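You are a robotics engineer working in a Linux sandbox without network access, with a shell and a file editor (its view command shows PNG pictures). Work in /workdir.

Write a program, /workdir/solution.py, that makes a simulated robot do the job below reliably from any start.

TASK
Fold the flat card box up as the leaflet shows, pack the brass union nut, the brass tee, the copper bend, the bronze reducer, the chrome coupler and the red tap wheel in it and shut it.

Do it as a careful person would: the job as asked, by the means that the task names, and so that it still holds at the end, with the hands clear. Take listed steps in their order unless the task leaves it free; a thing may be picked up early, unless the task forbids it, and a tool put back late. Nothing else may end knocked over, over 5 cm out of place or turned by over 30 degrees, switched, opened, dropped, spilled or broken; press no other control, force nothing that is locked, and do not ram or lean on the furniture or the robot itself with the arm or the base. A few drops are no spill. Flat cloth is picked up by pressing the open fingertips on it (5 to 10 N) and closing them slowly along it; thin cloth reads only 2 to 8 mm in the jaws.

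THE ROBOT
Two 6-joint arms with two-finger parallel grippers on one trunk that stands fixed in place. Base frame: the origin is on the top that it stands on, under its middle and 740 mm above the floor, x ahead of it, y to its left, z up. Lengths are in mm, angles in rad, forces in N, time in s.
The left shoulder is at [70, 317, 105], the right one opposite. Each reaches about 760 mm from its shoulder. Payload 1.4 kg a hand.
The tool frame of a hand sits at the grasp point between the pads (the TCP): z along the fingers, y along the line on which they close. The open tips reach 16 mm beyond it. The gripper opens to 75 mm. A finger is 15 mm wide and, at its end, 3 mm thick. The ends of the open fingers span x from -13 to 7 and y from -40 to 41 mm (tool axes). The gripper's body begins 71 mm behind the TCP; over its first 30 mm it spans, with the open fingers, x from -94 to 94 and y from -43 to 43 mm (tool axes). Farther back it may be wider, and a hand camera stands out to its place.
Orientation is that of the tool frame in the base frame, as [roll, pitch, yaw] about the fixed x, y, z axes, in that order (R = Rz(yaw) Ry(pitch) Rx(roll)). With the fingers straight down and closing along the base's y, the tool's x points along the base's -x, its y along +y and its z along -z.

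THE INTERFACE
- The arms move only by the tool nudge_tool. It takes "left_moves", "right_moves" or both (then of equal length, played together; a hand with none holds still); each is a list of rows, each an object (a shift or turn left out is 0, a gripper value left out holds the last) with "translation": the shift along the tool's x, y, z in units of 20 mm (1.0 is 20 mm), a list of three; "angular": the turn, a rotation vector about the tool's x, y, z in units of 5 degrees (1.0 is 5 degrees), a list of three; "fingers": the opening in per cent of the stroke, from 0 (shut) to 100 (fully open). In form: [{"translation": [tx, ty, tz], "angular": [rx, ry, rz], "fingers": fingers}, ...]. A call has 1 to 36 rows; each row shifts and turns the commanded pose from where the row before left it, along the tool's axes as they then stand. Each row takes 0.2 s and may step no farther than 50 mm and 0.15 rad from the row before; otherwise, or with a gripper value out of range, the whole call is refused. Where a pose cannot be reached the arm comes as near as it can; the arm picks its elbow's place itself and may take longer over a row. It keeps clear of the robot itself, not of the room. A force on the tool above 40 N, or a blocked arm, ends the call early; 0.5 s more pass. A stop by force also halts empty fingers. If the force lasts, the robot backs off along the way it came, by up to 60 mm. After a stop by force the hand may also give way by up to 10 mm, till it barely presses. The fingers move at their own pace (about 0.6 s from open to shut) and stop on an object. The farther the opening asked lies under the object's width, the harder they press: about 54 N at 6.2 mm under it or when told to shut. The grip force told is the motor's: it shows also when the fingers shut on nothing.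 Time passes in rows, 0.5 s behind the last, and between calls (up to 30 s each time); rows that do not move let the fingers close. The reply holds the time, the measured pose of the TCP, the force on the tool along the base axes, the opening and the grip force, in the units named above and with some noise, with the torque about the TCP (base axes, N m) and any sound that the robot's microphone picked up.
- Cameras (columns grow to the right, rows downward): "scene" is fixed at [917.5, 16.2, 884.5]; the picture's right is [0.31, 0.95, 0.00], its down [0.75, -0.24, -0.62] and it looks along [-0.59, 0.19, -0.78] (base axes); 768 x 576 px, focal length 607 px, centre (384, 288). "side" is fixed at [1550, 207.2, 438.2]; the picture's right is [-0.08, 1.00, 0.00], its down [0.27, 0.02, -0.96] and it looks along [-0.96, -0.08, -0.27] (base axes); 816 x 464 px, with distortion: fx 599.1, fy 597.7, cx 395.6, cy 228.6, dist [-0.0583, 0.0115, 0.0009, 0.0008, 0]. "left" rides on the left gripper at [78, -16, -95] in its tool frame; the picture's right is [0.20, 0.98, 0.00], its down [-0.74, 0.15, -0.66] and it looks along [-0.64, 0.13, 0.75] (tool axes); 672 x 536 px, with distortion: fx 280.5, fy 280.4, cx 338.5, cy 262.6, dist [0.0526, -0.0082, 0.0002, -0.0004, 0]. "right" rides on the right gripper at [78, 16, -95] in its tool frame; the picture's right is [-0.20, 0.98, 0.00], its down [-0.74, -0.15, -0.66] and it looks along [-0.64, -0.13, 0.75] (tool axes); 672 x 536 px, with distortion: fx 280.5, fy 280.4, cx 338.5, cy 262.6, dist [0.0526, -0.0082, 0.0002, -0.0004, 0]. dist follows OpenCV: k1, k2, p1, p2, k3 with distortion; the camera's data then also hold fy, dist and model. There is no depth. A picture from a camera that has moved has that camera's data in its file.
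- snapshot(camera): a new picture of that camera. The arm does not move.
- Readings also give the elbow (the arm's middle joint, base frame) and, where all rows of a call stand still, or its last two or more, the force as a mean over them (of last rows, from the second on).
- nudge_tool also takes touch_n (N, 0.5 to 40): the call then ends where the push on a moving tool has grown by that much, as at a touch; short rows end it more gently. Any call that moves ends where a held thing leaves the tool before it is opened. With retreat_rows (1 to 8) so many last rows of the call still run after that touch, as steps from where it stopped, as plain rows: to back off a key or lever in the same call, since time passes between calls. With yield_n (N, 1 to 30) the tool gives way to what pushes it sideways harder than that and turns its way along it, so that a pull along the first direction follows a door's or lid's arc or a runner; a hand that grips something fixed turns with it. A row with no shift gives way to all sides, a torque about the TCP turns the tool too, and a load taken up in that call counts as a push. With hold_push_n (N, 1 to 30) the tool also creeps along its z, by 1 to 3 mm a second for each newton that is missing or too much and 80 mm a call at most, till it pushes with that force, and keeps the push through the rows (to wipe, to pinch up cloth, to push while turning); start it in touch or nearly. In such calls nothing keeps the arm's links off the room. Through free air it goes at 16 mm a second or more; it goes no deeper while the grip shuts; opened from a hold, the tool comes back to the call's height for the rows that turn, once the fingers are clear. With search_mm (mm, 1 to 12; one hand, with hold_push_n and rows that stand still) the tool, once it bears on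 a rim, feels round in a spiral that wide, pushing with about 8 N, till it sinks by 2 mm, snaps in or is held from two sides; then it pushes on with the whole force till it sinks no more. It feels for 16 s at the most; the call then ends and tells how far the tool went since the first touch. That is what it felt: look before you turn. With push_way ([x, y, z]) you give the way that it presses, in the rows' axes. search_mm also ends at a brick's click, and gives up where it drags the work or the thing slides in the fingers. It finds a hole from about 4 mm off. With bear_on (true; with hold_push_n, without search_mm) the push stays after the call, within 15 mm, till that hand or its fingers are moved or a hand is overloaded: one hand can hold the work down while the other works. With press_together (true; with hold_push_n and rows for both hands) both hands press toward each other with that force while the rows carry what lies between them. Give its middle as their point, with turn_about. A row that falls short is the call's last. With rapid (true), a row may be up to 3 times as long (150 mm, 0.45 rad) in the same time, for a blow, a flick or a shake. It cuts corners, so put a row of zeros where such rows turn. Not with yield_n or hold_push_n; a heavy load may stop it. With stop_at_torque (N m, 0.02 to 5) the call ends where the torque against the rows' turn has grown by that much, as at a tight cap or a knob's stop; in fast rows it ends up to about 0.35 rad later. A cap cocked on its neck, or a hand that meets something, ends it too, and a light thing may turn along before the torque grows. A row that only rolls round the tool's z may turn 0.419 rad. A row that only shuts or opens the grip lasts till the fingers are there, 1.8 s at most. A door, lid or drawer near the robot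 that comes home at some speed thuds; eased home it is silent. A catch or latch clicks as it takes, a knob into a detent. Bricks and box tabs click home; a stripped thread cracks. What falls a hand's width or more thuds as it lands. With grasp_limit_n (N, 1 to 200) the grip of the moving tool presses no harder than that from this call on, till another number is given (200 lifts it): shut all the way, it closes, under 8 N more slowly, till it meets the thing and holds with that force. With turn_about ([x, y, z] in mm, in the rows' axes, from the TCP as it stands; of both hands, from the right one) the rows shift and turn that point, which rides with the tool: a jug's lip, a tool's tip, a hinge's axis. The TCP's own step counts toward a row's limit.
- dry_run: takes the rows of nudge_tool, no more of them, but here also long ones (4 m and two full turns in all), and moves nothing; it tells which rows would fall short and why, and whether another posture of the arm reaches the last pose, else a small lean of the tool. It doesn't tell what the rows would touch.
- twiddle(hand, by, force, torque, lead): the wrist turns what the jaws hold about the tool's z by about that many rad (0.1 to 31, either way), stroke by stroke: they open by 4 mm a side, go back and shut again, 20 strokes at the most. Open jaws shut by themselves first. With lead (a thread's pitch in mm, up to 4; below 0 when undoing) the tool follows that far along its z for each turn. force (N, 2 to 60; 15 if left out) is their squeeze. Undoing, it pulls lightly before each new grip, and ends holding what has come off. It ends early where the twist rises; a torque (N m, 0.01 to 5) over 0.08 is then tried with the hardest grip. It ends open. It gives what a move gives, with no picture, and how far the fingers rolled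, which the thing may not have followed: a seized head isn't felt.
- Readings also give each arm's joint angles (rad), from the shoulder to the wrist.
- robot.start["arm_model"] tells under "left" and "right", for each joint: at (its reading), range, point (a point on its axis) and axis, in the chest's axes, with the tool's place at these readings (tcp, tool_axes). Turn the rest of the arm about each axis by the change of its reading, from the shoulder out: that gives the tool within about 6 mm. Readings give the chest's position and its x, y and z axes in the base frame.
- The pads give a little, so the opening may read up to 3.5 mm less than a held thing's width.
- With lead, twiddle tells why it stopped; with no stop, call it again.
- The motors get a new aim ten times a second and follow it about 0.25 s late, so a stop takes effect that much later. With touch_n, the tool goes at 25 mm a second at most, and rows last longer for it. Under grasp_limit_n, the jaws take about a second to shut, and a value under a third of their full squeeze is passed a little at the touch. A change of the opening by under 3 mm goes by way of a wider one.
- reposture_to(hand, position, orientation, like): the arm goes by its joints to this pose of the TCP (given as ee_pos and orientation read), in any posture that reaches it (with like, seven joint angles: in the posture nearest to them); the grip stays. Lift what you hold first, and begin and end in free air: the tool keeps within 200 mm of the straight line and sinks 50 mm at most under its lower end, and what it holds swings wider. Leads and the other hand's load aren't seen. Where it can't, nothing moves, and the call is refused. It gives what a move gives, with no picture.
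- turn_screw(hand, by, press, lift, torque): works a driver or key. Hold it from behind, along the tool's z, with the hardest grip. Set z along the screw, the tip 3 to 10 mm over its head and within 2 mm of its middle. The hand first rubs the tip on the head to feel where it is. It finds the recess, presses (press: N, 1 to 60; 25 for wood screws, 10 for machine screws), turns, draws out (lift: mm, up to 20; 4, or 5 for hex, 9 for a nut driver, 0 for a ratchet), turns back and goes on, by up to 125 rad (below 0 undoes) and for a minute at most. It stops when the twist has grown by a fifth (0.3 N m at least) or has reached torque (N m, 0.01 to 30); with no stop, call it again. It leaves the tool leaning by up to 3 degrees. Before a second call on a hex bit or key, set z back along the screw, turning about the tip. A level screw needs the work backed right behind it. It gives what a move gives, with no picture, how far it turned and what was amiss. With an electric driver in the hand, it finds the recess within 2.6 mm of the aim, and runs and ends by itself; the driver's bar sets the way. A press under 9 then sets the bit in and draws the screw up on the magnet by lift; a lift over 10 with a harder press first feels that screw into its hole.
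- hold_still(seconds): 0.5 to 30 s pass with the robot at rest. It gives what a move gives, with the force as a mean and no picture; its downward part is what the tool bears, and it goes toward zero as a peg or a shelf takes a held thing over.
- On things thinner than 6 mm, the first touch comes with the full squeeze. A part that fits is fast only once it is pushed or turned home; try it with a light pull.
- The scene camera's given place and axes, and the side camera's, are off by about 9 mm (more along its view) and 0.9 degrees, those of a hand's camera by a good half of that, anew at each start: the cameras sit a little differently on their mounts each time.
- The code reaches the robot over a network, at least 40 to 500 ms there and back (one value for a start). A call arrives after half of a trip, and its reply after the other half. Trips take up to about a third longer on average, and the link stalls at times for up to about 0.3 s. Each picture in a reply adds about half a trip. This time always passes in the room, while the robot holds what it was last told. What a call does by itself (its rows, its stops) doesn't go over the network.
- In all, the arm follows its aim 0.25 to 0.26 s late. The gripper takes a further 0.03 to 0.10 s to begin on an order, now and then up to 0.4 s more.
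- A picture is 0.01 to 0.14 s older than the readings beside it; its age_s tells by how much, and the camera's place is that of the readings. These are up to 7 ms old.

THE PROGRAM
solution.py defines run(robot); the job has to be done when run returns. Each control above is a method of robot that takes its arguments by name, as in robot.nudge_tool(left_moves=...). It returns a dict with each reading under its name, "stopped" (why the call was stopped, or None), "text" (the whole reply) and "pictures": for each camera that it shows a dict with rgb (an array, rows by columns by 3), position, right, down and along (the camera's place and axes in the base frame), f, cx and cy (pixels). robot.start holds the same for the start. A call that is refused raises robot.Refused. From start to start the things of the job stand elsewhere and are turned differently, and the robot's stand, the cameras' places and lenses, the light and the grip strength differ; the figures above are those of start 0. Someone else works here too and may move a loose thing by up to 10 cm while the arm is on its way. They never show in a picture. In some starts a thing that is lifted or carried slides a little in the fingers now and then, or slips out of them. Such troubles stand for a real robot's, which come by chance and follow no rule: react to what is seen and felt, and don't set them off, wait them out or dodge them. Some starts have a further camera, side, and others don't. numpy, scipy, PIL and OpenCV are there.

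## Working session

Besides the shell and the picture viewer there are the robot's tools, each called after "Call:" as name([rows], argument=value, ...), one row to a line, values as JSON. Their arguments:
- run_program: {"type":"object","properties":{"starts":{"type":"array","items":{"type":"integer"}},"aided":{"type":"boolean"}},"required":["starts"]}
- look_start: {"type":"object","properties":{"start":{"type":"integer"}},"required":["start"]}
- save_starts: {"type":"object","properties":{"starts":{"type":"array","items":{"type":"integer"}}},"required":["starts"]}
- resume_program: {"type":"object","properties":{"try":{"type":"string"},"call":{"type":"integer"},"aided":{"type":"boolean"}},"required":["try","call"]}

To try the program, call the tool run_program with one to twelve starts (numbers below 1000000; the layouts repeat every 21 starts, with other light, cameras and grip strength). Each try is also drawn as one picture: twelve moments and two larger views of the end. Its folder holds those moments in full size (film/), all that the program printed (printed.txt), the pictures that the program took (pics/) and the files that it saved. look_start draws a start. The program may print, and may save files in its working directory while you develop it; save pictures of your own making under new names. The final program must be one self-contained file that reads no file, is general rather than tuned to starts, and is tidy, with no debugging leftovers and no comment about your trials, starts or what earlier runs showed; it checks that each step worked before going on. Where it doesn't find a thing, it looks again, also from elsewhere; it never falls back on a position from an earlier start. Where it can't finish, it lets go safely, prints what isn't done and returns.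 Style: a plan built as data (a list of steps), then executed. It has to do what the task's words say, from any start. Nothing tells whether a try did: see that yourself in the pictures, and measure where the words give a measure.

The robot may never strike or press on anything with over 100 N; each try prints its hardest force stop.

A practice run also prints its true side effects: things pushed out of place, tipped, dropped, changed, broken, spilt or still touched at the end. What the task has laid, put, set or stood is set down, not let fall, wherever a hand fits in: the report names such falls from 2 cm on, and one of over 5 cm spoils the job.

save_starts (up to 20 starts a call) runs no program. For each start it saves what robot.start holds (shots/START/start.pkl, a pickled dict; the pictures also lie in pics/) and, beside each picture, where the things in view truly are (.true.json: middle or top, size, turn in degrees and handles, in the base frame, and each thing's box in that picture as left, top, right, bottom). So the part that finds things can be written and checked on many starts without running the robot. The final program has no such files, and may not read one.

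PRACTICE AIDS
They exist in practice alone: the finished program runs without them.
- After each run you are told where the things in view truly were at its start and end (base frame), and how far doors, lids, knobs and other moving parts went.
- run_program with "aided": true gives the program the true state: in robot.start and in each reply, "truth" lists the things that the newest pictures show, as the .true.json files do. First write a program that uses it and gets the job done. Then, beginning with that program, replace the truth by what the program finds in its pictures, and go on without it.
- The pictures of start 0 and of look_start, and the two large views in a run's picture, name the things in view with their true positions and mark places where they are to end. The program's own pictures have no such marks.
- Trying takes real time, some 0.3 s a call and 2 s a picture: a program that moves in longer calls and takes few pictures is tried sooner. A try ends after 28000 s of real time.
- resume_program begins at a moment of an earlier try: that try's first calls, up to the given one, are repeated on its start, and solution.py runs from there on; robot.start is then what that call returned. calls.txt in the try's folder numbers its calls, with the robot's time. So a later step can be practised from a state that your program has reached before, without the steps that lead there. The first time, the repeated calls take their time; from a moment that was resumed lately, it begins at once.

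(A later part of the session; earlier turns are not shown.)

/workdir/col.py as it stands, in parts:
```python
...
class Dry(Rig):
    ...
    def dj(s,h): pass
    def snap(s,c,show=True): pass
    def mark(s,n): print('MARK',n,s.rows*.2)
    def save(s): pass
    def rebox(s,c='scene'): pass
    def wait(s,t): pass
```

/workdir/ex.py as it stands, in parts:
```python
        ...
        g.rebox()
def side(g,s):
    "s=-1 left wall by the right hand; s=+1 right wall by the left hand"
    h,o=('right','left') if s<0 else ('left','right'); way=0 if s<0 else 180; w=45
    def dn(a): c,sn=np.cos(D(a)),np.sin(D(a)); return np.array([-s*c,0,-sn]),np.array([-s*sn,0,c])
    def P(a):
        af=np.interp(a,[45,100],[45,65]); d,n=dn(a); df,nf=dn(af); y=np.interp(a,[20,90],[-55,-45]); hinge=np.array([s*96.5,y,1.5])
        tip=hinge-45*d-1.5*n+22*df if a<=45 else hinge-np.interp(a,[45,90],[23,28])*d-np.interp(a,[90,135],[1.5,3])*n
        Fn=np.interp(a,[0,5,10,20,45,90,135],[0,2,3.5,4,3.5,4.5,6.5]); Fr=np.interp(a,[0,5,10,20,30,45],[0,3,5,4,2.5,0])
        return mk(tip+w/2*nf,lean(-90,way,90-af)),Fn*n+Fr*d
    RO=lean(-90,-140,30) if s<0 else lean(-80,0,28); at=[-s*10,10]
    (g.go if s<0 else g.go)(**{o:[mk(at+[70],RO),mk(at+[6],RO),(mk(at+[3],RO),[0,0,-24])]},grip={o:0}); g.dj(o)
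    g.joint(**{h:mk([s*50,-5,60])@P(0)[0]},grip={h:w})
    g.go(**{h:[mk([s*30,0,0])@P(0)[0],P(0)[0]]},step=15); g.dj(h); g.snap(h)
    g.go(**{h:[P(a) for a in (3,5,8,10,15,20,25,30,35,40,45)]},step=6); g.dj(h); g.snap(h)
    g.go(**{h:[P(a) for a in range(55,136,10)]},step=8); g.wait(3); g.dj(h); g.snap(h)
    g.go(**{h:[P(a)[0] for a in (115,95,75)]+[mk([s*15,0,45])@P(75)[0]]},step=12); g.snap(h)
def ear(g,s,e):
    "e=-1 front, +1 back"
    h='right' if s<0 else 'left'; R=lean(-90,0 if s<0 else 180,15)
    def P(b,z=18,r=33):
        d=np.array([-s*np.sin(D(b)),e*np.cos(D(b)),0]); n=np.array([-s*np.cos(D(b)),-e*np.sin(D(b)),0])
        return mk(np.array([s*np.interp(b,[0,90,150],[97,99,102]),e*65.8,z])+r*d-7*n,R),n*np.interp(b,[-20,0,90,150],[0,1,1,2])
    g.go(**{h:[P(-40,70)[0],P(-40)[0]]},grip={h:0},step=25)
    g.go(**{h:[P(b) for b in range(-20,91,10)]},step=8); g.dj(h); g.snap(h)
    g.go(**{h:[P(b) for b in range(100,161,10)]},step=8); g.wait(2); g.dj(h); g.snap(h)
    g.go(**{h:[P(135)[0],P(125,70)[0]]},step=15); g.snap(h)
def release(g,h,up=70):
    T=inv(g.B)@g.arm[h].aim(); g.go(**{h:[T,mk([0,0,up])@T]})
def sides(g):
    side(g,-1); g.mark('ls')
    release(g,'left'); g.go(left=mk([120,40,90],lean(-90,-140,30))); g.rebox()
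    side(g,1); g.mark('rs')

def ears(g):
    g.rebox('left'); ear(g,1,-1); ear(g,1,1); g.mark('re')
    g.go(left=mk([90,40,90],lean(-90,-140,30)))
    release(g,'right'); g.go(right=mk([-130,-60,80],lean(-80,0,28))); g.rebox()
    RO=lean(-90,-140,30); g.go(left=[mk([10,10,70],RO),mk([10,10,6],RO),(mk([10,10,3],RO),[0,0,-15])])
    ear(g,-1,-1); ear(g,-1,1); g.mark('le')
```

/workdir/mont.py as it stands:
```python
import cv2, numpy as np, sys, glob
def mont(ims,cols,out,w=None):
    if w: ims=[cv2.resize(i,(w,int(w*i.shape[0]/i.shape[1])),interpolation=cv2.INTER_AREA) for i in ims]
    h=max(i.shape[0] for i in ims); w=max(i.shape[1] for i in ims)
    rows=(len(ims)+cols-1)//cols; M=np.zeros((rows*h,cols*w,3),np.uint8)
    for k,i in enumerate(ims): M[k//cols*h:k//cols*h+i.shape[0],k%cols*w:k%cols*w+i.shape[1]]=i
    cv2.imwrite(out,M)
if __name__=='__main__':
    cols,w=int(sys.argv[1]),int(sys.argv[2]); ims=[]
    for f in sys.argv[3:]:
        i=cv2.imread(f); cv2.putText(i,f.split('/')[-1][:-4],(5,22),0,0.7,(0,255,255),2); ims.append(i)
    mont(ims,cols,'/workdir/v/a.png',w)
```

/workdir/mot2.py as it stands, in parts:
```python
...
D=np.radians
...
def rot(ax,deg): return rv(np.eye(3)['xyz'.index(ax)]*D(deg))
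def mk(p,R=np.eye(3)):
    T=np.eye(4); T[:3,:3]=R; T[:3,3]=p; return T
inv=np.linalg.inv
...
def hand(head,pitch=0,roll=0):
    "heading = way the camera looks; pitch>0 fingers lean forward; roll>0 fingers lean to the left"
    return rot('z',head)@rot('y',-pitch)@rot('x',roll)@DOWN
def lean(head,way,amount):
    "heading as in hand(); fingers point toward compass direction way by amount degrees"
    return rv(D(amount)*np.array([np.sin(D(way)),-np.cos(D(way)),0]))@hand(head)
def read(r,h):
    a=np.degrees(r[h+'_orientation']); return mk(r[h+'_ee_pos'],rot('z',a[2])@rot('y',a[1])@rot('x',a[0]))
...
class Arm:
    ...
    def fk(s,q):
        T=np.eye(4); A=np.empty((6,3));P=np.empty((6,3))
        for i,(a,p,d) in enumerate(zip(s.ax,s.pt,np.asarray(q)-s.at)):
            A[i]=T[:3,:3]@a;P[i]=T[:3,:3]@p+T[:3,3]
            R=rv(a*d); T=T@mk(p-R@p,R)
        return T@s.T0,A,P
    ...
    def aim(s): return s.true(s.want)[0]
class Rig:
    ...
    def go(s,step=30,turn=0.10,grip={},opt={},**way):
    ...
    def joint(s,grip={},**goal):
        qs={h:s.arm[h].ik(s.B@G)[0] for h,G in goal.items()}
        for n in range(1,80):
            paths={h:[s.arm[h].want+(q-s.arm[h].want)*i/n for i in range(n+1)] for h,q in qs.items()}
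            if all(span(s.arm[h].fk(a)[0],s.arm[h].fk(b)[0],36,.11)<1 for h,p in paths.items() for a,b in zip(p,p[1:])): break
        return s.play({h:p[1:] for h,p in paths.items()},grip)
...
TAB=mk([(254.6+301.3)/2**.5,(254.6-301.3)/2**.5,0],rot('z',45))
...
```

```bash
cd /workdir
python3 - <<'E'
s=open('ex.py').read()
old=s[s.index("def side(g,s):"):s.index("def ear(g,s,e):")]
new='''def side(g,s):
    "s=-1 left wall by the right hand; s=+1 right wall by the left hand"
    h,o=('right','left') if s<0 else ('left','right'); way=0 if s<0 else 180; w=38; pitch=5 if s<0 else 22
    def dn(a): c,sn=np.cos(D(a)),np.sin(D(a)); return np.array([-s*c,0,-sn]),np.array([-s*sn,0,c])
    def P(a):
        af=np.clip(a,45,85); d,n=dn(a); df,nf=dn(af); y=np.interp(a,[20,90],[-58,-45]); hinge=np.array([s*96.5,y,1.5])
        tip=hinge-45*d-1.5*n+22*df if a<=45 else hinge-np.interp(a,[45,90,135],[23,27,32])*d-np.interp(a,[90,135],[1.5,3])*n
        Fn=np.interp(a,[0,5,10,20,45,80,95,135],[0,2,3.5,4,4,5,6.5,7.5]); Fr=np.interp(a,[0,5,10,20,30,45,90,135],[0,3,5,4,2.5,0,0,-3])
        return mk(tip+w/2*nf,lean(-90,way,90-af)@rot('y',pitch)),Fn*n+Fr*d
    RO=lean(-90,-140,33) if s<0 else lean(-80,0,33); at=[-s*15,10]
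    g.go(**{o:[mk(at+[70],RO),mk(at+[6],RO),(mk(at+[3],RO),[0,0,-24])]},grip={o:0}); g.dj(o)
    g.joint(**{h:mk([s*50,-5,60])@P(0)[0]},grip={h:w})
    g.go(**{h:[mk([s*30,0,0])@P(0)[0],P(0)[0]]},step=15); g.dj(h)
    g.go(**{h:[P(a) for a in (3,5,8,10,15,20,25,30,35,40,45)]},step=6); g.dj(h); g.snap(h)
    g.go(**{h:[P(a) for a in range(55,96,10)]},step=8); g.dj(h); g.snap(h)
    g.go(**{h:[P(a) for a in range(105,136,10)]},step=8); g.wait(3); g.dj(h); g.snap(h)
    g.go(**{h:[P(a)[0] for a in (115,95,80)]+[P(80)[0]@mk([0,0,-45])]},step=12); g.snap(h)
'''
s=s.replace(old,new)
open('ex.py','w').write(s)
E
cat > t.py <<'E'
from col import *; from ex import *
print(lean(-90,0,0)@rot('y',22))
g=Dry(TAB@mk([-50,36,0],rot('z',5))); g.joint(left=mk([0,70,30],hand(-90)))
sides(g)
E
python3 t.py
cat > solution.py <<'E'
import sys; sys.path.insert(0,'/workdir')
from ex import *
def run(robot):
    g=Rig(robot,('018_start0','drag'))
    sides(g); g.save()
E
```

```text
[[-0.   1.  -0. ]
 [ 0.9  0.   0.4]
 [ 0.4  0.  -0.9]]
   rows 22 hands (148, 'arm', 'f1', 21) table {'left': (30, 'f2', 21)} pole 191
   rows 18 hands (157, 'arm', 'f1', 0) table {'left': (0, 'f1', 17)} pole 198
   rows 11 hands (165, 'body', 'f1', 9) table {'right': (57, 'f2', 10)} pole 242
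   rows 7 hands (124, 'f2', 'f1', 6) table {'right': (29, 'f2', 6)} pole 245
   rows 12 hands (112, 'f2', 'f1', 11) table {'right': (27, 'f2', 9)} pole 249
   rows 14 hands (52, 'body', 'body', 13) table {'right': (27, 'f2', 0)} pole 248
   rows 4 hands (33, 'body', 'body', 3) table {'right': (29, 'f2', 3)} pole 261
   rows 10 hands (35, 'body', 'body', 0) table {'right': (29, 'f2', 0)} pole 256
MARK ls 19.6
   rows 11 hands (74, 'body', 'body', 9) table {'left': (0, 'f1', 0)} pole 229
   rows 4 hands (104, 'body', 'body', 0) table {'left': (74, 'f1', 0)} pole 238
   rows 17 hands (138, 'f2', 'body', 9) table {'right': (1, 'f2', 15)} pole 195
   rows 6 hands (127, 'f2', 'body', 0) table {'left': (56, 'f2', 5)} pole 256
ik short by 0.1, tilt 44
   rows 13 hands (112, 'body', 'body', 12) table {'left': (6, 'f2', 12)} pole 254
ik short by 0.1, tilt 44
   rows 19 hands (99, 'f2', 'body', 18) table {'left': (6, 'f2', 0)} pole 253
ik short by 0.1, tilt 37
   rows 19 hands (45, 'body', 'body', 18) table {'left': (22, 'f1', 0)} pole 227
ik short by 0.1, tilt 28
   rows 9 hands (28, 'body', 'body', 8) table {'left': (25, 'f1', 8)} pole 222
ik short by 0.1, tilt 36
   rows 14 hands (29, 'body', 'body', 0) table {'left': (25, 'f1', 0)} pole 223
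MARK rs 42.0
```

```bash
cd /workdir; sed -i "s/@rot('y',pitch))/@rot('y',-pitch))/" ex.py; python3 t.py | tail -n +4
```

```text
   rows 22 hands (148, 'arm', 'f1', 21) table {'left': (30, 'f2', 21)} pole 191
   rows 18 hands (157, 'arm', 'f1', 0) table {'left': (0, 'f1', 17)} pole 198
   rows 11 hands (164, 'body', 'f1', 9) table {'right': (57, 'f2', 10)} pole 242
   rows 7 hands (124, 'f2', 'f1', 6) table {'right': (28, 'f2', 6)} pole 233
   rows 12 hands (112, 'f2', 'f1', 11) table {'right': (27, 'f2', 9)} pole 228
   rows 14 hands (51, 'body', 'body', 13) table {'right': (27, 'f2', 0)} pole 227
   rows 4 hands (31, 'body', 'body', 3) table {'right': (28, 'f2', 3)} pole 242
   rows 10 hands (34, 'body', 'body', 0) table {'right': (29, 'f2', 0)} pole 229
MARK ls 19.6
   rows 11 hands (72, 'body', 'body', 9) table {'left': (0, 'f1', 0)} pole 229
   rows 4 hands (101, 'body', 'body', 0) table {'left': (74, 'f1', 0)} pole 238
   rows 17 hands (138, 'f2', 'body', 9) table {'right': (1, 'f2', 15)} pole 195
   rows 4 hands (126, 'f2', 'body', 0) table {'left': (42, 'f1', 3)} pole 258
   rows 7 hands (120, 'f2', 'f1', 6) table {'left': (-11, 'f1', 6)} pole 258
   rows 12 hands (106, 'f2', 'body', 11) table {'left': (-9, 'f1', 0)} pole 257
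   rows 14 hands (52, 'body', 'body', 13) table {'left': (15, 'f1', 0)} pole 228
   rows 4 hands (33, 'body', 'body', 3) table {'left': (24, 'f1', 3)} pole 221
   rows 10 hands (35, 'body', 'body', 0) table {'left': (25, 'f1', 0)} pole 222
MARK rs 36.2
```

Call:
resume_program(try="018_start0", call=21, aided=true)

```text
start 0: the program ran to its end; ended at 87 s after 27 calls; force stops 0; side effects: carton is still touched; picture: runs/019_start0/film.png
truly, at the start (base frame, mm): flat card box middle [255.0, 144.0, 2.0], turned 40.0 degrees; brass union nut middle [527.0, 415.0, 12.0], turned -96.0 degrees; flat card box inside top [254.0, 145.0, 3.0], turned 40.0 degrees; brass tee middle [520.0, 353.0, 14.0], turned -96.0 degrees; copper bend middle [514.0, 283.0, 13.0], turned -96.0 degrees; bronze reducer middle [597.0, 408.0, 14.0], turned -96.0 degrees; chrome coupler middle [591.0, 346.0, 14.0], turned -96.0 degrees; red tap wheel middle [585.0, 284.0, 13.0], turned -96.0 degrees; pink t-shirt middle [361.0, 523.0, 35.0], its own corners (two of the hem, then the upper outer ends) [[415.0, 462.0, 2.0], [349.0, 503.0, 1.0], [419.0, 604.0, 1.0], [353.0, 428.0, 3.0]], the middle of its top edge [334.0, 625.0, 2.0], 17% lying open; flat card box right lid wing middle [223.0, 353.0, 2.0], turned to 0.0 degrees (shut 90.0, open 0.0); flat card box lid flap middle [89.0, 344.0, 2.0], turned to 0.0 degrees (shut 90.0, open 0.0); flat card box lid middle [141.0, 281.0, 2.0], turned to -0.0 degrees (shut 90.0, open 0.0); flat card box right back ear middle [289.0, 290.0, 2.0], turned to 0.0 degrees (shut 90.0, open 0.0); flat card box inner wall middle [346.0, 34.0, 2.0], turned to 0.0 degrees (shut 90.0, open 0.0); flat card box back wall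 middle [197.0, 214.0, 2.0], turned to -0.0 degrees (shut 90.0, open 0.0); flat card box left front ear middle [224.0, -5.0, 2.0], turned to -0.0 degrees (shut 90.0, open 0.0)
truly, at the end (base frame, mm): flat card box middle [332.0, -43.0, 1.0], turned 50.0 degrees; brass union nut middle [527.0, 415.0, 12.0], turned -96.0 degrees; flat card box inside top [330.0, -42.0, 3.0], turned 50.0 degrees; brass tee middle [520.0, 353.0, 14.0], turned -96.0 degrees; copper bend middle [514.0, 283.0, 13.0], turned -96.0 degrees; bronze reducer middle [597.0, 408.0, 14.0], turned -96.0 degrees; chrome coupler middle [591.0, 346.0, 14.0], turned -96.0 degrees; red tap wheel middle [585.0, 284.0, 13.0], turned -96.0 degrees; flat card box right side middle [397.0, 34.0, 24.0], turned to 79.0 degrees (shut 90.0, open 0.0); flat card box left side middle [267.0, -119.0, 24.0], turned to 79.6 degrees (shut 90.0, open 0.0); flat card box back wall middle [262.0, 17.0, 2.0], turned to 0.1 degrees (shut 90.0, open 0.0); flat card box right front ear middle [469.0, -27.0, 23.0], turned to -1.1 degrees (shut 90.0, open 0.0); flat card box front wall middle [402.0, -102.0, 1.0], turned to -0.3 degrees (shut 90.0, open 0.0); flat card box left back ear middle [197.0, -61.0, 23.0], turned to -1.1 degrees (shut 90.0, open 0.0); flat card box left front ear middle [338.0, -181.0, 23.0], turned to -1.2 degrees (shut 90.0, open 0.0); flat card box wall top middle [421.0, -119.0, 1.0], turned to -0.0 degrees (shut 90.0, open 0.0)
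truly, parts that move: flat card box right lid wing turns from 90 (shut) to 0 (open) degrees: 0 at the start, 0 to 0.1 on the way, 0.1 at the end; flat card box lid flap turns from 90 (shut) to 0 (open) degrees: 0 at the start, 0 to 0 on the way, 0 at the end; flat card box lid turns from 90 (shut) to 0 (open) degrees: -0 at the start, -0 to -0 on the way, -0 at the end; flat card box right back ear turns from 90 (shut) to 0 (open) degrees: 0 at the start, 0 to 0.3 on the way, 0.3 at the end; flat card box inner wall turns from 90 (shut) to 0 (open) degrees: 0 at the start, 0 to 0 on the way, -0 at the end; flat card box back wall turns from 90 (shut) to 0 (open) degrees: -0 at the start, -0 to 0.1 on the way, 0.1 at the end; flat card box left front ear turns from 90 (shut) to 0 (open) degrees: -0 at the start, -9 to 1.4 on the way, -1.2 at the end; flat card box right side turns from 90 (shut) to 0 (open) degrees: 0 at the start, 0 to 137.4 on the way, 79 at the end
   l Fj [ -0.8  -0.1 -23.4] told [ -0.4  -1.  -25.2] at [18.5 20.2 -6.4]
   r Fj [ 2.2 -0.1 -1.8] told [ 1.7 -0.6 -1.2] at [-112.6  -56.3   -2.8]
   r Fj [-0.3  0.6  5.8] told [2.8 0.8 6.5] at [-99.4 -56.2  30.8]
    r 332 -43 1 50.0 0 lfe=1 ls=46
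   r Fj [5.4 2.  0.8] told [ 8.7 -0.   1.5] at [-67.7 -55.7  29.9]
    r 332 -43 1 50.0 0 lfe=1 ls=106
   r Fj [ 6.9  0.9 -4.9] told [ 7.9  1.  -2.8] at [-43.9 -52.1  32.1]
    r 332 -43 1 50.0 0 lfe=-9 ls=139
    r 332 -43 1 50.0 0 ls=80 lfe=-1 lbe=-1
MARK ls call 33 t 57.5
    s 332 -43 2 50.0 0 ls=80 lfe=-1 lbe=-1
   table frame [-50.2  36.1] 5.0
   r Fj [  2.1   1.3 -26. ] told [  1.2   0.9 -25.9] at [-27.4  13.4  -7. ]
   l Fj [-2.1  0.1 -2.3] told [-3.8  4.9 -1.4] at [119.7 -64.9   3.1]
   l Fj [-3.6  1.8  2.5] told [-6.3  7.4  2.8] at [105.  -62.3  28.9]
    l 332 -43 1 50.0 0 rfe=1 rs=42 ls=80 lbe=-1 lfe=-1
   l Fj [-4.7  2.6  2.2] told [-4.9  3.8  0.5] at [ 65.5 -54.4  30.2]
    l 332 -43 1 50.0 0 rfe=2 rs=113 ls=80 lbe=-1
   l Fj [-5.9  0.8 -3. ] told [-5.9  2.9 -3.9] at [ 47.6 -48.8  27.6]
    l 332 -43 1 50.0 0 rs=137 rfe=-6 ls=80 lbe=-1
    l 332 -43 1 50.0 0 rs=79 ls=80 rfe=-1 lbe=-1 lfe=-1
MARK rs call 48 t 86.5
```

```bash
cd /workdir; cat > solution.py <<'E'
import sys; sys.path.insert(0,'/workdir')
from ex import *
def run(robot):
    g=Rig(robot,('019_start0','rs'))
    ears(g); g.snap('scene'); g.save()
E
```

```text
(no output)
```

Call:
resume_program(try="019_start0", call=48, aided=true)

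```text
start 0: the program ran to its end; ended at 152 s after 39 calls; force stops 0; side effects: carton is still touched; picture: runs/020_start0/film.png
truly, at the start (base frame, mm): flat card box middle [255.0, 144.0, 2.0], turned 40.0 degrees; brass union nut middle [527.0, 415.0, 12.0], turned -96.0 degrees; flat card box inside top [254.0, 145.0, 3.0], turned 40.0 degrees; brass tee middle [520.0, 353.0, 14.0], turned -96.0 degrees; copper bend middle [514.0, 283.0, 13.0], turned -96.0 degrees; bronze reducer middle [597.0, 408.0, 14.0], turned -96.0 degrees; chrome coupler middle [591.0, 346.0, 14.0], turned -96.0 degrees; red tap wheel middle [585.0, 284.0, 13.0], turned -96.0 degrees; pink t-shirt middle [361.0, 523.0, 35.0], its own corners (two of the hem, then the upper outer ends) [[415.0, 462.0, 2.0], [349.0, 503.0, 1.0], [419.0, 604.0, 1.0], [353.0, 428.0, 3.0]], the middle of its top edge [334.0, 625.0, 2.0], 17% lying open; flat card box right lid wing middle [223.0, 353.0, 2.0], turned to 0.0 degrees (shut 90.0, open 0.0); flat card box lid flap middle [89.0, 344.0, 2.0], turned to 0.0 degrees (shut 90.0, open 0.0); flat card box lid middle [141.0, 281.0, 2.0], turned to -0.0 degrees (shut 90.0, open 0.0); flat card box right back ear middle [289.0, 290.0, 2.0], turned to 0.0 degrees (shut 90.0, open 0.0); flat card box inner wall middle [346.0, 34.0, 2.0], turned to 0.0 degrees (shut 90.0, open 0.0); flat card box back wall middle [197.0, 214.0, 2.0], turned to -0.0 degrees (shut 90.0, open 0.0); flat card box left front ear middle [224.0, -5.0, 2.0], turned to -0.0 degrees (shut 90.0, open 0.0)
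truly, at the end (base frame, mm): flat card box middle [350.0, -47.0, 1.0], turned 59.0 degrees; brass union nut middle [527.0, 415.0, 12.0], turned -96.0 degrees; flat card box inside top [348.0, -46.0, 3.0], turned 59.0 degrees; brass tee middle [520.0, 353.0, 14.0], turned -96.0 degrees; copper bend middle [514.0, 283.0, 13.0], turned -96.0 degrees; bronze reducer middle [597.0, 408.0, 14.0], turned -96.0 degrees; chrome coupler middle [591.0, 346.0, 14.0], turned -96.0 degrees; red tap wheel middle [585.0, 284.0, 13.0], turned -96.0 degrees; flat card box left back ear middle [222.0, -81.0, 24.0], turned to 10.8 degrees (shut 90.0, open 0.0); flat card box back wall middle [271.0, 1.0, 2.0], turned to 0.0 degrees (shut 90.0, open 0.0); flat card box right side middle [399.0, 34.0, 24.0], turned to 94.3 degrees (shut 90.0, open 0.0); flat card box right front ear middle [439.0, -23.0, 22.0], turned to 94.1 degrees (shut 90.0, open 0.0); flat card box right back ear middle [321.0, 81.0, 24.0], turned to 0.9 degrees (shut 90.0, open 0.0); flat card box left side middle [297.0, -132.0, 24.0], turned to 79.9 degrees (shut 90.0, open 0.0); flat card box front wall middle [428.0, -94.0, 1.0], turned to -1.5 degrees (shut 90.0, open 0.0); flat card box left front ear middle [365.0, -141.0, 29.0], turned to 97.2 degrees (shut 90.0, open 0.0)
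truly, parts that move: flat card box right lid wing turns from 90 (shut) to 0 (open) degrees: 0 at the start, 0 to 0 on the way, 0 at the end; flat card box lid flap turns from 90 (shut) to 0 (open) degrees: 0 at the start, 0 to 0 on the way, 0 at the end; flat card box lid turns from 90 (shut) to 0 (open) degrees: -0 at the start, -0 to -0 on the way, -0 at the end; flat card box right back ear turns from 90 (shut) to 0 (open) degrees: 0 at the start, -1.1 to 6.4 on the way, 0.9 at the end; flat card box inner wall turns from 90 (shut) to 0 (open) degrees: 0 at the start, 0 to 0 on the way, -0 at the end; flat card box back wall turns from 90 (shut) to 0 (open) degrees: -0 at the start, -0 to 0.1 on the way, 0 at the end; flat card box left front ear turns from 90 (shut) to 0 (open) degrees: -0 at the start, -9 to 171 on the way, 97.2 at the end; flat card box left back ear turns from 90 (shut) to 0 (open) degrees: 0.2 at the start, -1.2 to 26.8 on the way, 10.8 at the end
    l 332 -43 1 50.0 0 rs=79 ls=80 rfe=-1 lbe=-1 lfe=-1
   table frame [-50.2  36.1] 5.0
ik short by 0.1, tilt 21
ik short by 0.1, tilt 18
   l Fj [-1.8  4.4 -0.5] told [-1.7 -1.4  1.6] at [ 79.9 -90.3  14.9]
    l 332 -43 1 50.0 0 rfe=36 ls=80 rs=98 fw=-4 lbe=-1
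ik short by 0.1, tilt 10
   l Fj [0.8 0.9 1.1] told [-0.4  2.2 -0.4] at [ 95.1 -34.   16.9]
    l 331 -41 1 50.0 0 rfe=166 rs=64 ls=80 fw=-2 lbe=-1 lfe=-1 rbe=-1
ik short by 0.1, tilt 12
    l 331 -41 1 50.0 0 rfe=93 ls=80 rs=64 fw=-2 lbe=-1 lfe=-1
   l Fj [-6.2 -3.9 -3.5] told [-6.1 -8.5 -2. ] at [93.2 98.  20.2]
    l 331 -41 1 50.0 0 rbe=6 ls=80 rs=94 fw=-2 lbe=-1 rfe=94
   l Fj [-1.1 -0.6 -0.2] told [ 0.3 -3.   0.6] at [99.5 35.7 17.3]
    l 331 -42 1 50.0 0 rs=95 ls=80 rfe=94 fw=-2 lbe=-1 lfe=-1
    l 331 -42 1 50.0 0 ls=80 rs=95 fw=-2 lbe=-1 rfe=94 lfe=-1
MARK re call 65 t 114.7
    s 332 -41 2 50.0 0 lfe=-1 rs=95 ls=80 rfe=94 fw=-2
   table frame [-48.8  37.5] 5.0
   r Fj [ 0.5  0.6 -1.5] told [-2.3  3.4  0.4] at [-66.2 -70.7  17.8]
    r 332 -41 1 50.0 0 lfe=87 ls=83 fw=-2 rs=94 rfe=94
   r Fj [-0.2  0.5 -2.1] told [-1.6  1.3  0.3] at [-91.8 -34.2  14.8]
    r 332 -41 1 50.0 0 lfe=171 ls=65 rs=94 rfe=94 fw=-2
    r 332 -41 1 50.0 0 lfe=98 rs=94 ls=65 rfe=94 fw=-2
   r Fj [ 5.3 -4.9 -3.6] told [ 9.1 -5.8 -6.2] at [-94.6  97.3  21.4]
    r 332 -41 1 50.0 0 lbe=27 rs=94 rfe=94 ls=92 fw=-2
   r Fj [ 0.6 -5.5 -1.5] told [ 0.2 -5.3 -5.2] at [-105.3   61.8   20.5]
    r 349 -47 1 59.0 0 lbe=12 rs=94 ls=84 rfe=94 fw=-2
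    r 350 -47 1 59.0 0 lbe=11 rs=94 rfe=94 ls=80 fw=-2 lfe=97
MARK le call 86 t 151.3
    s 350 -47 1 59.0 0 lbe=11 rs=94 rfe=94 ls=80 fw=-2 lfe=97
```

```bash
cd /workdir; ls runs/020_start0/pics/*.png | tr '\n' ' '; python3 mont.py 3 520 $(ls runs/020_start0/pics/*.png | sed -n '3,4p;6,7p;10,11p;13,14p;16p')
```

```text
runs/020_start0/pics/065_left.png runs/020_start0/pics/066_left.png runs/020_start0/pics/070_left.png runs/020_start0/pics/074_left.png runs/020_start0/pics/076_left.png runs/020_start0/pics/080_left.png runs/020_start0/pics/083_left.png runs/020_start0/pics/086_left.png runs/020_start0/pics/091_scene.png runs/020_start0/pics/096_right.png runs/020_start0/pics/099_right.png runs/020_start0/pics/102_right.png runs/020_start0/pics/105_right.png runs/020_start0/pics/109_right.png runs/020_start0/pics/111_right.png runs/020_start0/pics/112_scene.png 
```

View /workdir/v/a.png

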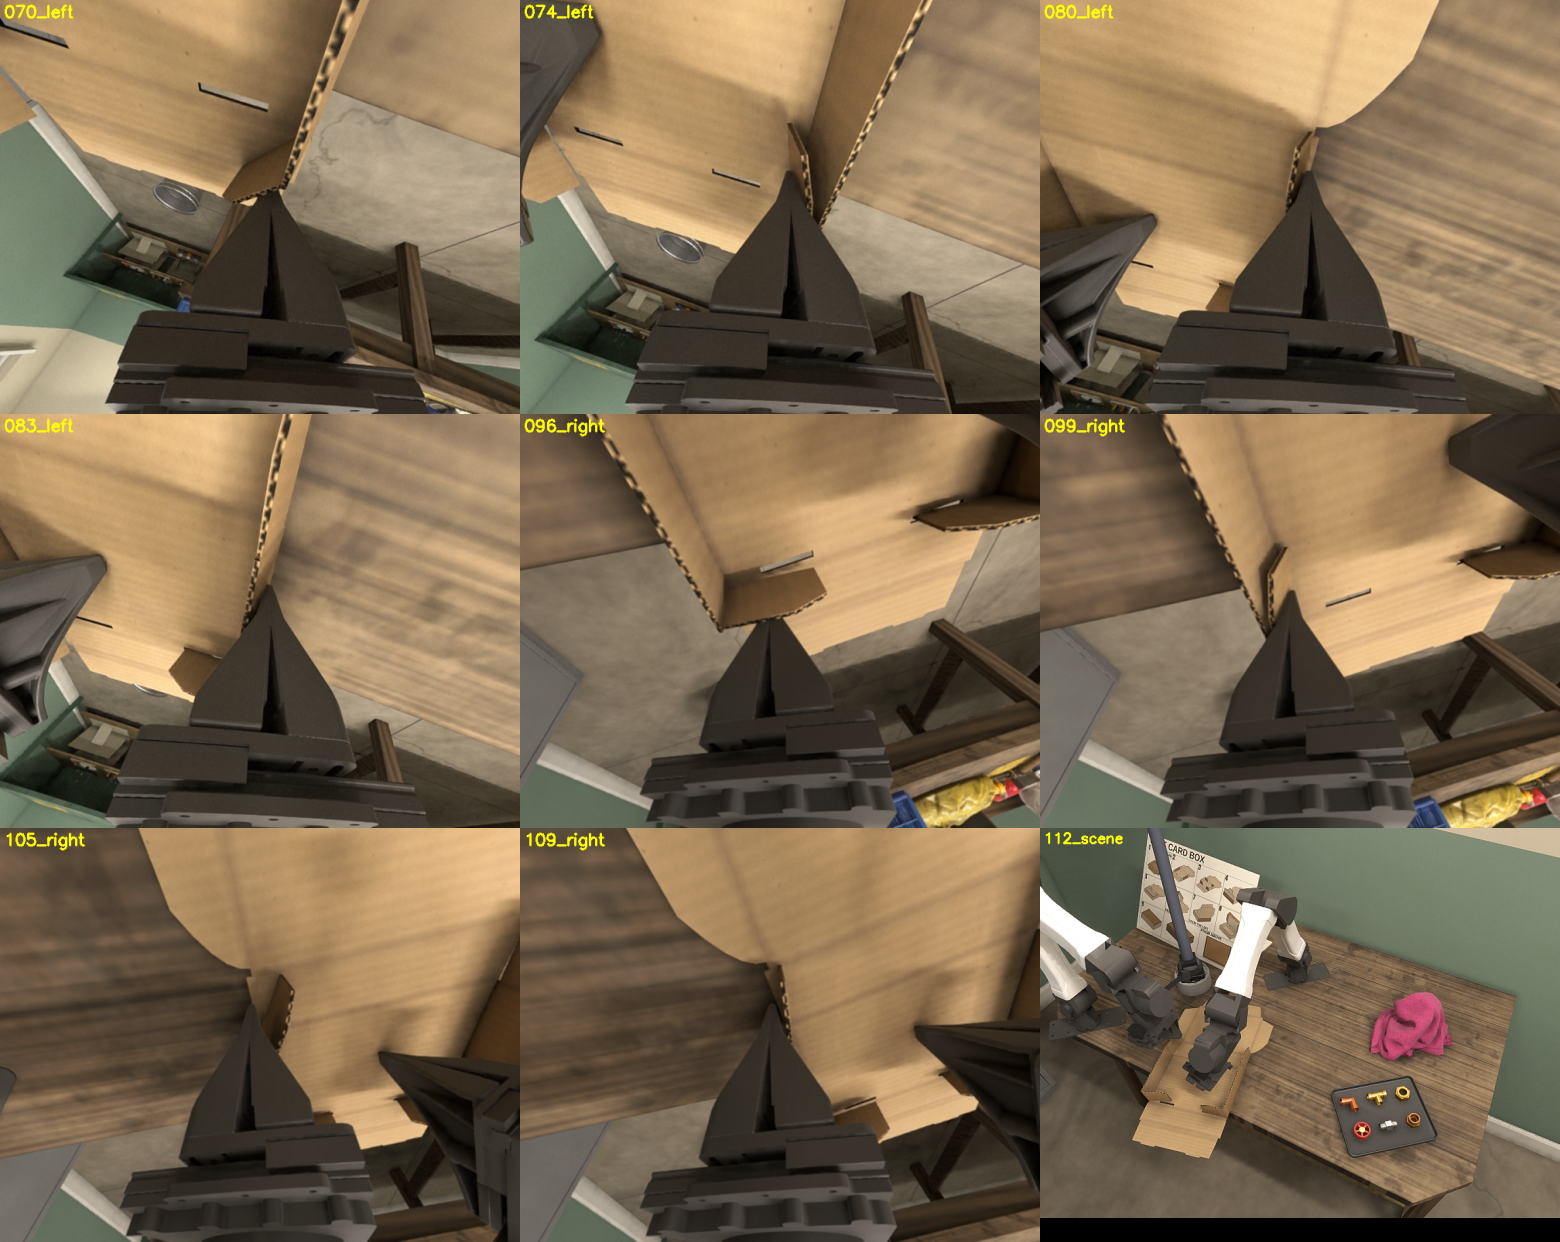

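```bash
cd /workdir
python3 - <<'E'
s=open('ex.py').read()
old=s[s.index("def ear(g,s,e):"):s.index("def release(")]
new='''def ear(g,s,e):
    "e=-1 front, +1 back"
    h='right' if s<0 else 'left'; way=0 if s<0 else 180; odd=s>0 and e>0
    def P(b,z=None,r=34):
        d=np.array([-s*np.sin(D(b)),e*np.cos(D(b)),0]); n=np.array([-s*np.cos(D(b)),-e*np.sin(D(b)),0])
        R=lean(90*e,way,np.interp(b,[30,90],[18,8])); off=7; zz=16
        if odd:
            R=lean(np.interp(b,[20,120],[-45,-110]),np.interp(b,[20,80],[180,270]),18); off=np.interp(b,[20,70,110,140],[7,16,14,9]); zz=np.interp(b,[20,70],[16,27])
        return mk(np.array([s*np.interp(b,[0,90,150],[96,99,102]),e*65.8,z or zz])+r*d-off*n,R),n*np.interp(b,[-20,0,20,90,150],[0,2,1.5,1,1.5])
    g.go(**{h:[P(-40,70)[0],P(-40)[0]]},grip={h:0},step=25,turn=.14)
    g.go(**{h:[P(b) for b in range(-20,71,10)]},step=8); g.dj(h); g.snap(h)
    g.go(**{h:[P(b) for b in range(80,131,10)]},step=8); g.wait(2); g.dj(h); g.snap(h)
    g.go(**{h:[P(105)[0],P(95,70)[0]]},step=15); g.snap(h)
def nudge(g,s):
    h='right' if s<0 else 'left'; R=(inv(g.B)@g.arm[h].aim())[:3,:3]
    g.go(**{h:[mk([s*135,0,70],R),mk([s*135,0,25],R),mk([s*105,0,25],R),mk([s*135,0,70],R)]},step=20); g.snap(h)
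'''
s=s.replace(old,new)
s=s.replace("ear(g,1,-1); ear(g,1,1);","ear(g,1,1); ear(g,1,-1); nudge(g,1);").replace("ear(g,-1,-1); ear(g,-1,1);","ear(g,-1,1); ear(g,-1,-1); nudge(g,-1);").replace("[0,0,-15]","[0,0,-20]")
s=s.replace("g.go(right=mk([-130,-60,80],lean(-80,0,28)))","g.go(right=mk([-130,30,80],lean(0,0,15)))")
open('ex.py','w').write(s)
E
cat > t.py <<'E'
from col import *; from ex import *
g=Dry(TAB@mk([-50,36,0],rot('z',5))); g.joint(left=mk([0,70,30],hand(-90)))
sides(g); ears(g)
E
python3 t.py | sed -n '/MARK rs/,$p'
```

```text
MARK rs 36.2
   rows 10 hands (99, 'body', 'body', 0) table {'left': (14, 'f1', 9)} pole 240
   rows 18 hands (80, 'body', 'body', 17) table {'left': (14, 'f1', 0)} pole 223
   rows 12 hands (24, 'body', 'body', 9) table {'left': (25, 'f1', 0)} pole 211
   rows 6 hands (28, 'body', 'body', 0) table {'left': (25, 'f2', 0)} pole 213
ik short by 0.1, tilt 22
   rows 11 hands (61, 'body', 'arm', 0) table {'left': (39, 'f1', 10)} pole 223
ik short by 0.1, tilt 19
   rows 14 hands (46, 'body', 'body', 13) table {'left': (40, 'f1', 13)} pole 231
ik short by 0.1, tilt 12
   rows 8 hands (37, 'body', 'body', 3) table {'left': (15, 'f1', 7)} pole 227
ik short by 0.1, tilt 15
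   rows 6 hands (40, 'body', 'body', 0) table {'left': (18, 'f1', 0)} pole 227
   rows 13 hands (75, 'body', 'body', 0) table {'left': (23, 'f1', 9)} pole 231
MARK re 55.800000000000004
   rows 3 hands (108, 'f2', 'body', 2) table {'left': (75, 'f1', 0)} pole 249
   rows 11 hands (103, 'body', 'body', 10) table {'right': (1, 'f2', 0)} pole 195
   rows 15 hands (93, 'body', 'body', 3) table {'right': (71, 'f2', 0)} pole 182
   rows 13 hands (65, 'body', 'f2', 3) table {'left': (0, 'f1', 12)} pole 225
   rows 15 hands (81, 'body', 'body', 0) table {'right': (15, 'f1', 14)} pole 100
   rows 13 hands (52, 'body', 'body', 12) table {'right': (15, 'f1', 0)} pole 87
   rows 6 hands (34, 'body', 'body', 3) table {'right': (15, 'f1', 0)} pole 120
   rows 6 hands (35, 'body', 'body', 0) table {'right': (15, 'f1', 0)} pole 130
ik short by 144.8, tilt 0
   rows 26 hands (58, 'body', 'body', 0) table {'right': (60, 'f2', 25)} pole 136
   rows 13 hands (53, 'body', 'body', 12) table {'right': (52, 'f1', 12)} pole 268
   rows 6 hands (38, 'body', 'body', 3) table {'right': (22, 'f2', 5)} pole 254
   rows 6 hands (37, 'body', 'body', 3) table {'right': (27, 'f1', 0)} pole 261
   rows 13 hands (59, 'body', 'body', 0) table {'right': (24, 'f2', 9)} pole 188
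MARK le 85.0
```

```bash
cd /workdir; python3 - <<'E'
s=open('ex.py').read()
s=s.replace("    g.go(**{h:[P(-40,70)[0],P(-40)[0]]},grip={h:0},step=25,turn=.14)\n","    g.joint(**{h:P(-40,75)[0]},grip={h:0}); g.go(**{h:P(-40)[0]},step=25)\n")
open('ex.py','w').write(s)
s=open('mot2.py').read()
s=s.replace("s.arm[h].fk(b)[0],36,.11)","s.arm[h].fk(b)[0],42,.13)")
open('mot2.py','w').write(s)
E
python3 t.py | sed -n '/MARK re/,$p' | sed -n '9,13p'
```

```text
   rows 6 hands (34, 'body', 'body', 3) table {'right': (15, 'f1', 0)} pole 120
   rows 6 hands (35, 'body', 'body', 0) table {'right': (15, 'f1', 0)} pole 130
   rows 25 hands (35, 'body', 'body', 9) table {'right': (62, 'f1', 9)} pole 139
   rows 3 hands (112, 'body', 'body', 2) table {'right': (60, 'f2', 2)} pole 268
   rows 13 hands (53, 'body', 'body', 12) table {'right': (52, 'f1', 12)} pole 268
```

Call:
resume_program(try="019_start0", call=48, aided=true)

```text
start 0: the program ran to its end; ended at 173 s after 47 calls; force stops 0; side effects: carton is still touched; picture: runs/021_start0/film.png
truly, at the start (base frame, mm): flat card box middle [255.0, 144.0, 2.0], turned 40.0 degrees; brass union nut middle [527.0, 415.0, 12.0], turned -96.0 degrees; flat card box inside top [254.0, 145.0, 3.0], turned 40.0 degrees; brass tee middle [520.0, 353.0, 14.0], turned -96.0 degrees; copper bend middle [514.0, 283.0, 13.0], turned -96.0 degrees; bronze reducer middle [597.0, 408.0, 14.0], turned -96.0 degrees; chrome coupler middle [591.0, 346.0, 14.0], turned -96.0 degrees; red tap wheel middle [585.0, 284.0, 13.0], turned -96.0 degrees; pink t-shirt middle [361.0, 523.0, 35.0], its own corners (two of the hem, then the upper outer ends) [[415.0, 462.0, 2.0], [349.0, 503.0, 1.0], [419.0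, 604.0, 1.0], [353.0, 428.0, 3.0]], the middle of its top edge [334.0, 625.0, 2.0], 17% lying open; flat card box right lid wing middle [223.0, 353.0, 2.0], turned to 0.0 degrees (shut 90.0, open 0.0); flat card box lid flap middle [89.0, 344.0, 2.0], turned to 0.0 degrees (shut 90.0, open 0.0); flat card box lid middle [141.0, 281.0, 2.0], turned to -0.0 degrees (shut 90.0, open 0.0); flat card box right back ear middle [289.0, 290.0, 2.0], turned to 0.0 degrees (shut 90.0, open 0.0); flat card box inner wall middle [346.0, 34.0, 2.0], turned to 0.0 degrees (shut 90.0, open 0.0); flat card box back wall middle [197.0, 214.0, 2.0], turned to -0.0 degrees (shut 90.0, open 0.0); flat card box left front ear middle [224.0, -5.0, 2.0], turned to -0.0 degrees (shut 90.0, open 0.0)
truly, at the end (base frame, mm): flat card box middle [332.0, -40.0, 1.0], turned 50.0 degrees; brass union nut middle [527.0, 415.0, 12.0], turned -96.0 degrees; flat card box inside top [331.0, -39.0, 3.0], turned 50.0 degrees; brass tee middle [520.0, 353.0, 14.0], turned -96.0 degrees; copper bend middle [514.0, 283.0, 13.0], turned -96.0 degrees; bronze reducer middle [597.0, 408.0, 14.0], turned -96.0 degrees; chrome coupler middle [591.0, 346.0, 14.0], turned -96.0 degrees; red tap wheel middle [585.0, 284.0, 13.0], turned -96.0 degrees; flat card box left side middle [267.0, -117.0, 24.0], turned to 79.1 degrees (shut 90.0, open 0.0); flat card box back wall middle [262.0, 19.0, 2.0], turned to 0.1 degrees (shut 90.0, open 0.0); flat card box right side middle [397.0, 37.0, 24.0], turned to 79.2 degrees (shut 90.0, open 0.0); flat card box left back ear middle [229.0, -53.0, 28.0], turned to 80.4 degrees (shut 90.0, open 0.0); flat card box right back ear middle [323.0, 90.0, 25.0], turned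 to 16.8 degrees (shut 90.0, open 0.0); flat card box front wall middle [402.0, -99.0, 1.0], turned to -1.6 degrees (shut 90.0, open 0.0); flat card box left front ear middle [339.0, -141.0, 29.0], turned to 79.7 degrees (shut 90.0, open 0.0); flat card box right front ear middle [443.0, -33.0, 28.0], turned to 58.5 degrees (shut 90.0, open 0.0)
truly, parts that move: flat card box right lid wing turns from 90 (shut) to 0 (open) degrees: 0 at the start, 0 to 0.1 on the way, 0 at the end; flat card box lid flap turns from 90 (shut) to 0 (open) degrees: 0 at the start, 0 to 0 on the way, 0 at the end; flat card box lid turns from 90 (shut) to 0 (open) degrees: -0 at the start, -0.1 to -0 on the way, -0.1 at the end; flat card box right back ear turns from 90 (shut) to 0 (open) degrees: 0 at the start, -1.1 to 35.4 on the way, 16.8 at the end; flat card box inner wall turns from 90 (shut) to 0 (open) degrees: 0 at the start, 0 to 0 on the way, -0 at the end; flat card box back wall turns from 90 (shut) to 0 (open) degrees: -0 at the start, -0 to 0.1 on the way, 0.1 at the end; flat card box left front ear turns from 90 (shut) to 0 (open) degrees: -0 at the start, -1.2 to 141.2 on the way, 79.7 at the end; flat card box right side turns from 90 (shut) to 0 (open) degrees: 79 at the start, 79 to 97.2 on the way, 79.2 at the end
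    l 332 -43 1 50.0 0 rs=79 ls=80 rfe=-1 lbe=-1 lfe=-1
   table frame [-50.2  36.1] 5.0
   l Fj [-2.  -1.3  2.3] told [-3.8  1.8  0.5] at [82.3 98.1 20.5]
    l 332 -43 1 50.0 0 rbe=35 ls=80 rs=94 lbe=-1
   l Fj [-3.3 -6.3 -3.6] told [-3.1 -9.  -1.6] at [93.4 95.4 23.7]
    l 332 -43 1 49.0 0 rbe=35 ls=80 rs=94 lbe=-1 lfe=-1
    l 332 -43 1 49.0 0 rbe=17 ls=80 lbe=-1 rs=79 lfe=-1
ik short by 0.1, tilt 17
ik short by 0.1, tilt 19
   l Fj [-2.2  2.7 -0.8] told [-2.9 -3.6  1.4] at [ 81.2 -91.9  14.3]
    l 332 -43 1 49.0 0 rfe=37 ls=80 rs=97 fw=-3 lbe=-1
ik short by 0.1, tilt 12
   l Fj [-0.8  4.6 -0.3] told [-0.9  0.6  0. ] at [ 83.4 -71.7  17.6]
    l 331 -42 1 50.0 0 rfe=106 ls=80 rs=90 fw=-2 lbe=-1
ik short by 0.1, tilt 15
    l 331 -42 1 50.0 0 rfe=59 ls=80 rs=79 fw=-2 lbe=-1 lfe=-1
    l 331 -42 1 50.0 0 ls=80 rs=79 fw=-2 lbe=-1 rfe=59 rbe=17 lfe=-1
MARK re call 69 t 123.0
    s 332 -39 2 50.0 0 ls=80 rs=79 rbe=17 lbe=-1 rfe=58 lfe=-1
   table frame [-47.4  39. ] 5.0
   r Fj [ 0.8 -1.2 -2.9] told [ 3.4 -0.4  0. ] at [-69.1  83.9  15.5]
    r 332 -39 1 50.0 0 lbe=68 rs=79 ls=86 rbe=17 fw=-2 rfe=58
   r Fj [-0.3 -0.6 -0.5] told [-1.5 -1.   0.3] at [-75.3  47.   14.4]
    r 332 -40 1 50.0 0 lbe=142 ls=74 rs=79 rbe=17 fw=-2 rfe=58
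    r 332 -40 1 50.0 0 lbe=80 rs=79 ls=72 rbe=17 fw=-2 rfe=58
   r Fj [-0.   0.9 -0.9] told [ 3.8 -0.5  0.1] at [-66.9 -81.9  15.7]
    r 332 -40 1 50.0 0 lfe=68 fw=-2 rs=79 ls=87 lbe=80
   r Fj [-0.1  0.7 -0.3] told [-2.4  1.8 -1.4] at [-74.5 -46.7  14.7]
    r 332 -40 1 50.0 0 lfe=141 ls=75 rs=79 fw=-2 rbe=17 lbe=80
    r 332 -40 1 50.0 0 lfe=80 rs=79 ls=74 rbe=17 lbe=80 fw=-2 rfe=58
    r 332 -40 1 50.0 0 ls=79 rs=79 lbe=80 rbe=17 fw=-2 lfe=80 rfe=58
MARK le call 94 t 172.2
    s 332 -40 1 50.0 0 ls=79 rs=79 lbe=80 rbe=17 fw=-2 lfe=80 rfe=58
```

```bash
cd /workdir; python3 - <<'E'
s=open('ex.py').read()
old=s[s.index("def ear(g,s,e):"):s.index("    g.joint(**{h:P(-40,75)[0]}")]
new='''def ear(g,s,e):
    "e=-1 front, +1 back"
    h='right' if s<0 else 'left'; way=0 if s<0 else 180
    def P(b,z=None,r=34):
        d=np.array([-s*np.sin(D(b)),e*np.cos(D(b)),0]); n=np.array([-s*np.cos(D(b)),-e*np.sin(D(b)),0])
        R=lean(90*e,way,np.interp(b,[30,90],[18,8])); off=7; zz=16; F=np.interp(b,[-20,0,20,90,150],[0,2,1.5,1,1.5])
        if s>0 and e>0:
            R=lean(np.interp(b,[60,135],[172,225]),np.interp(b,[20,110],[180,270]),np.interp(b,[20,100],[35,15])); off=np.interp(b,[20,70],[13,7]); r=36
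        if s>0 and e<0:
            R=lean(-90,180,np.interp(b,[40,110],[30,0]))@rot('y',-20); r=np.interp(b,[40,110],[44,38]); off=np.interp(b,[40,90,130],[7,13,9]); zz=np.interp(b,[40,90],[16,22]); F+=np.interp(b,[-20,0],[0,.5])
        return mk(np.array([s*np.interp(b,[0,90,150],[96,99,102]),e*65.8,z or zz])+r*d-off*n,R),n*F
'''
s=s.replace(old,new)
open('ex.py','w').write(s)
E
python3 t.py | sed -n '/MARK rs/,/MARK re/p'
cat > solution.py <<'E'
import sys; sys.path.insert(0,'/workdir')
from ex import *
def run(robot):
    g=Rig(robot,('019_start0','rs'))
    ears(g); g.snap('scene'); g.save()
E
```

```text
MARK rs 35.4
   rows 14 hands (93, 'body', 'arm', 3) table {'left': (63, 'f1', 6)} pole 239
ik short by 3.3, tilt 0
   rows 3 hands (123, 'body', 'body', 2) table {'left': (13, 'f2', 2)} pole 258
ik short by 1.1, tilt 0
   rows 17 hands (54, 'f1', 'cam', 16) table {'left': (13, 'f2', 0)} pole 215
   rows 12 hands (7, 'body', 'body', 11) table {'left': (14, 'f2', 0)} pole 198
   rows 8 hands (10, 'body', 'body', 0) table {'left': (15, 'f2', 0)} pole 198
   rows 12 hands (35, 'body', 'arm', 3) table {'left': (71, 'f2', 0)} pole 208
ik short by 0.1, tilt 0
   rows 3 hands (131, 'body', 'body', 2) table {'left': (44, 'f1', 2)} pole 254
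ik short by 0.1, tilt 2
   rows 17 hands (47, 'body', 'body', 16) table {'left': (47, 'f1', 16)} pole 234
   rows 10 hands (24, 'body', 'body', 6) table {'left': (21, 'f2', 9)} pole 217
   rows 6 hands (27, 'body', 'body', 0) table {'left': (24, 'f2', 0)} pole 219
   rows 14 hands (65, 'body', 'body', 0) table {'left': (23, 'f1', 9)} pole 227
MARK re 58.6
```

```bash
cd /workdir; python3 - <<'E'
s=open('ex.py').read()
s=s.replace("    g.rebox('left'); ear(g,1,1);","    RO=lean(-80,0,30); g.go(right=[mk([-15,10,10],RO),mk([-45,0,10],RO),(mk([-45,0,3],RO),[0,0,-18])])\n    g.rebox('left'); ear(g,1,1);").replace("[172,225]","[175,225]")
s+='''
def front(g):
    RO=lean(-150,-90,38); T=inv(g.B)@g.arm['left'].aim()
    g.go(left=[T,mk([0,0,12])@T,mk([15,25,15],RO),(mk([15,25,3],RO),[0,0,-24])]); g.dj('left')
    def dn(a): c,sn=np.cos(D(a)),np.sin(D(a)); return np.array([0,-c,sn]),np.array([0,sn,c])
    # lift: lower finger under the flap's left edge
    w=38
    def P(a):
        d,n=dn(a); R=lean(-90,0,45); df,nf=np.array([.707,0,-.707]),np.array([.707,0,.707])
        edge=np.array([-93,-69.2,1.5])+72*d-1.5*n
        return mk(edge+22*df+w/2*nf,R),n*np.interp(a,[0,5,10,20,90],[0,2,3.5,3,3])+np.array([1,0,0])*np.interp(a,[0,10,45,90],[0,3,2,0])
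    g.joint(right=mk([-50,0,70])@P(0)[0],grip=dict(right=w))
    g.go(right=[mk([-30,0,0])@P(0)[0],P(0)[0]],step=18); g.dj('right'); g.snap('right')
    g.go(right=[P(a) for a in (3,5,8,10,15,20,25,30)],step=6); g.dj('right'); g.snap('right')
    g.mark('f30')
'''
open('ex.py','w').write(s)
E
cat > t.py <<'E'
from col import *; from ex import *
g=Dry(TAB@mk([-50,36,0],rot('z',5))); g.joint(left=mk([0,70,30],hand(-90)))
sides(g); ears(g); front(g)
E
python3 t.py | sed -n '/MARK rs/,$p' | sed -n '1,8p;/MARK le/,$p'
```

```text
MARK rs 35.4
   rows 18 hands (74, 'f2', 'body', 6) table {'right': (1, 'f2', 17)} pole 195
   rows 14 hands (116, 'body', 'arm', 3) table {'left': (63, 'f1', 6)} pole 239
   rows 3 hands (148, 'body', 'body', 2) table {'left': (14, 'f2', 2)} pole 258
   rows 17 hands (74, 'body', 'body', 16) table {'left': (13, 'f2', 9)} pole 216
   rows 12 hands (28, 'body', 'body', 11) table {'left': (14, 'f2', 0)} pole 199
   rows 8 hands (32, 'body', 'body', 0) table {'left': (15, 'f2', 0)} pole 199
   rows 12 hands (59, 'body', 'arm', 3) table {'left': (71, 'f2', 0)} pole 208
MARK le 91.60000000000001
   rows 30 hands (42, 'body', 'body', 15) table {'left': (0, 'f1', 0)} pole 164
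   rows 6 hands (50, 'arm', 'cam', 0) table {'right': (61, 'f2', 0)} pole 212
   rows 7 hands (89, 'body', 'cam', 6) table {'right': (76, 'cam', 6)} pole 270
   rows 14 hands (83, 'body', 'cam', 13) table {'right': (78, 'cam', 0)} pole 275
MARK f30 103.0
```

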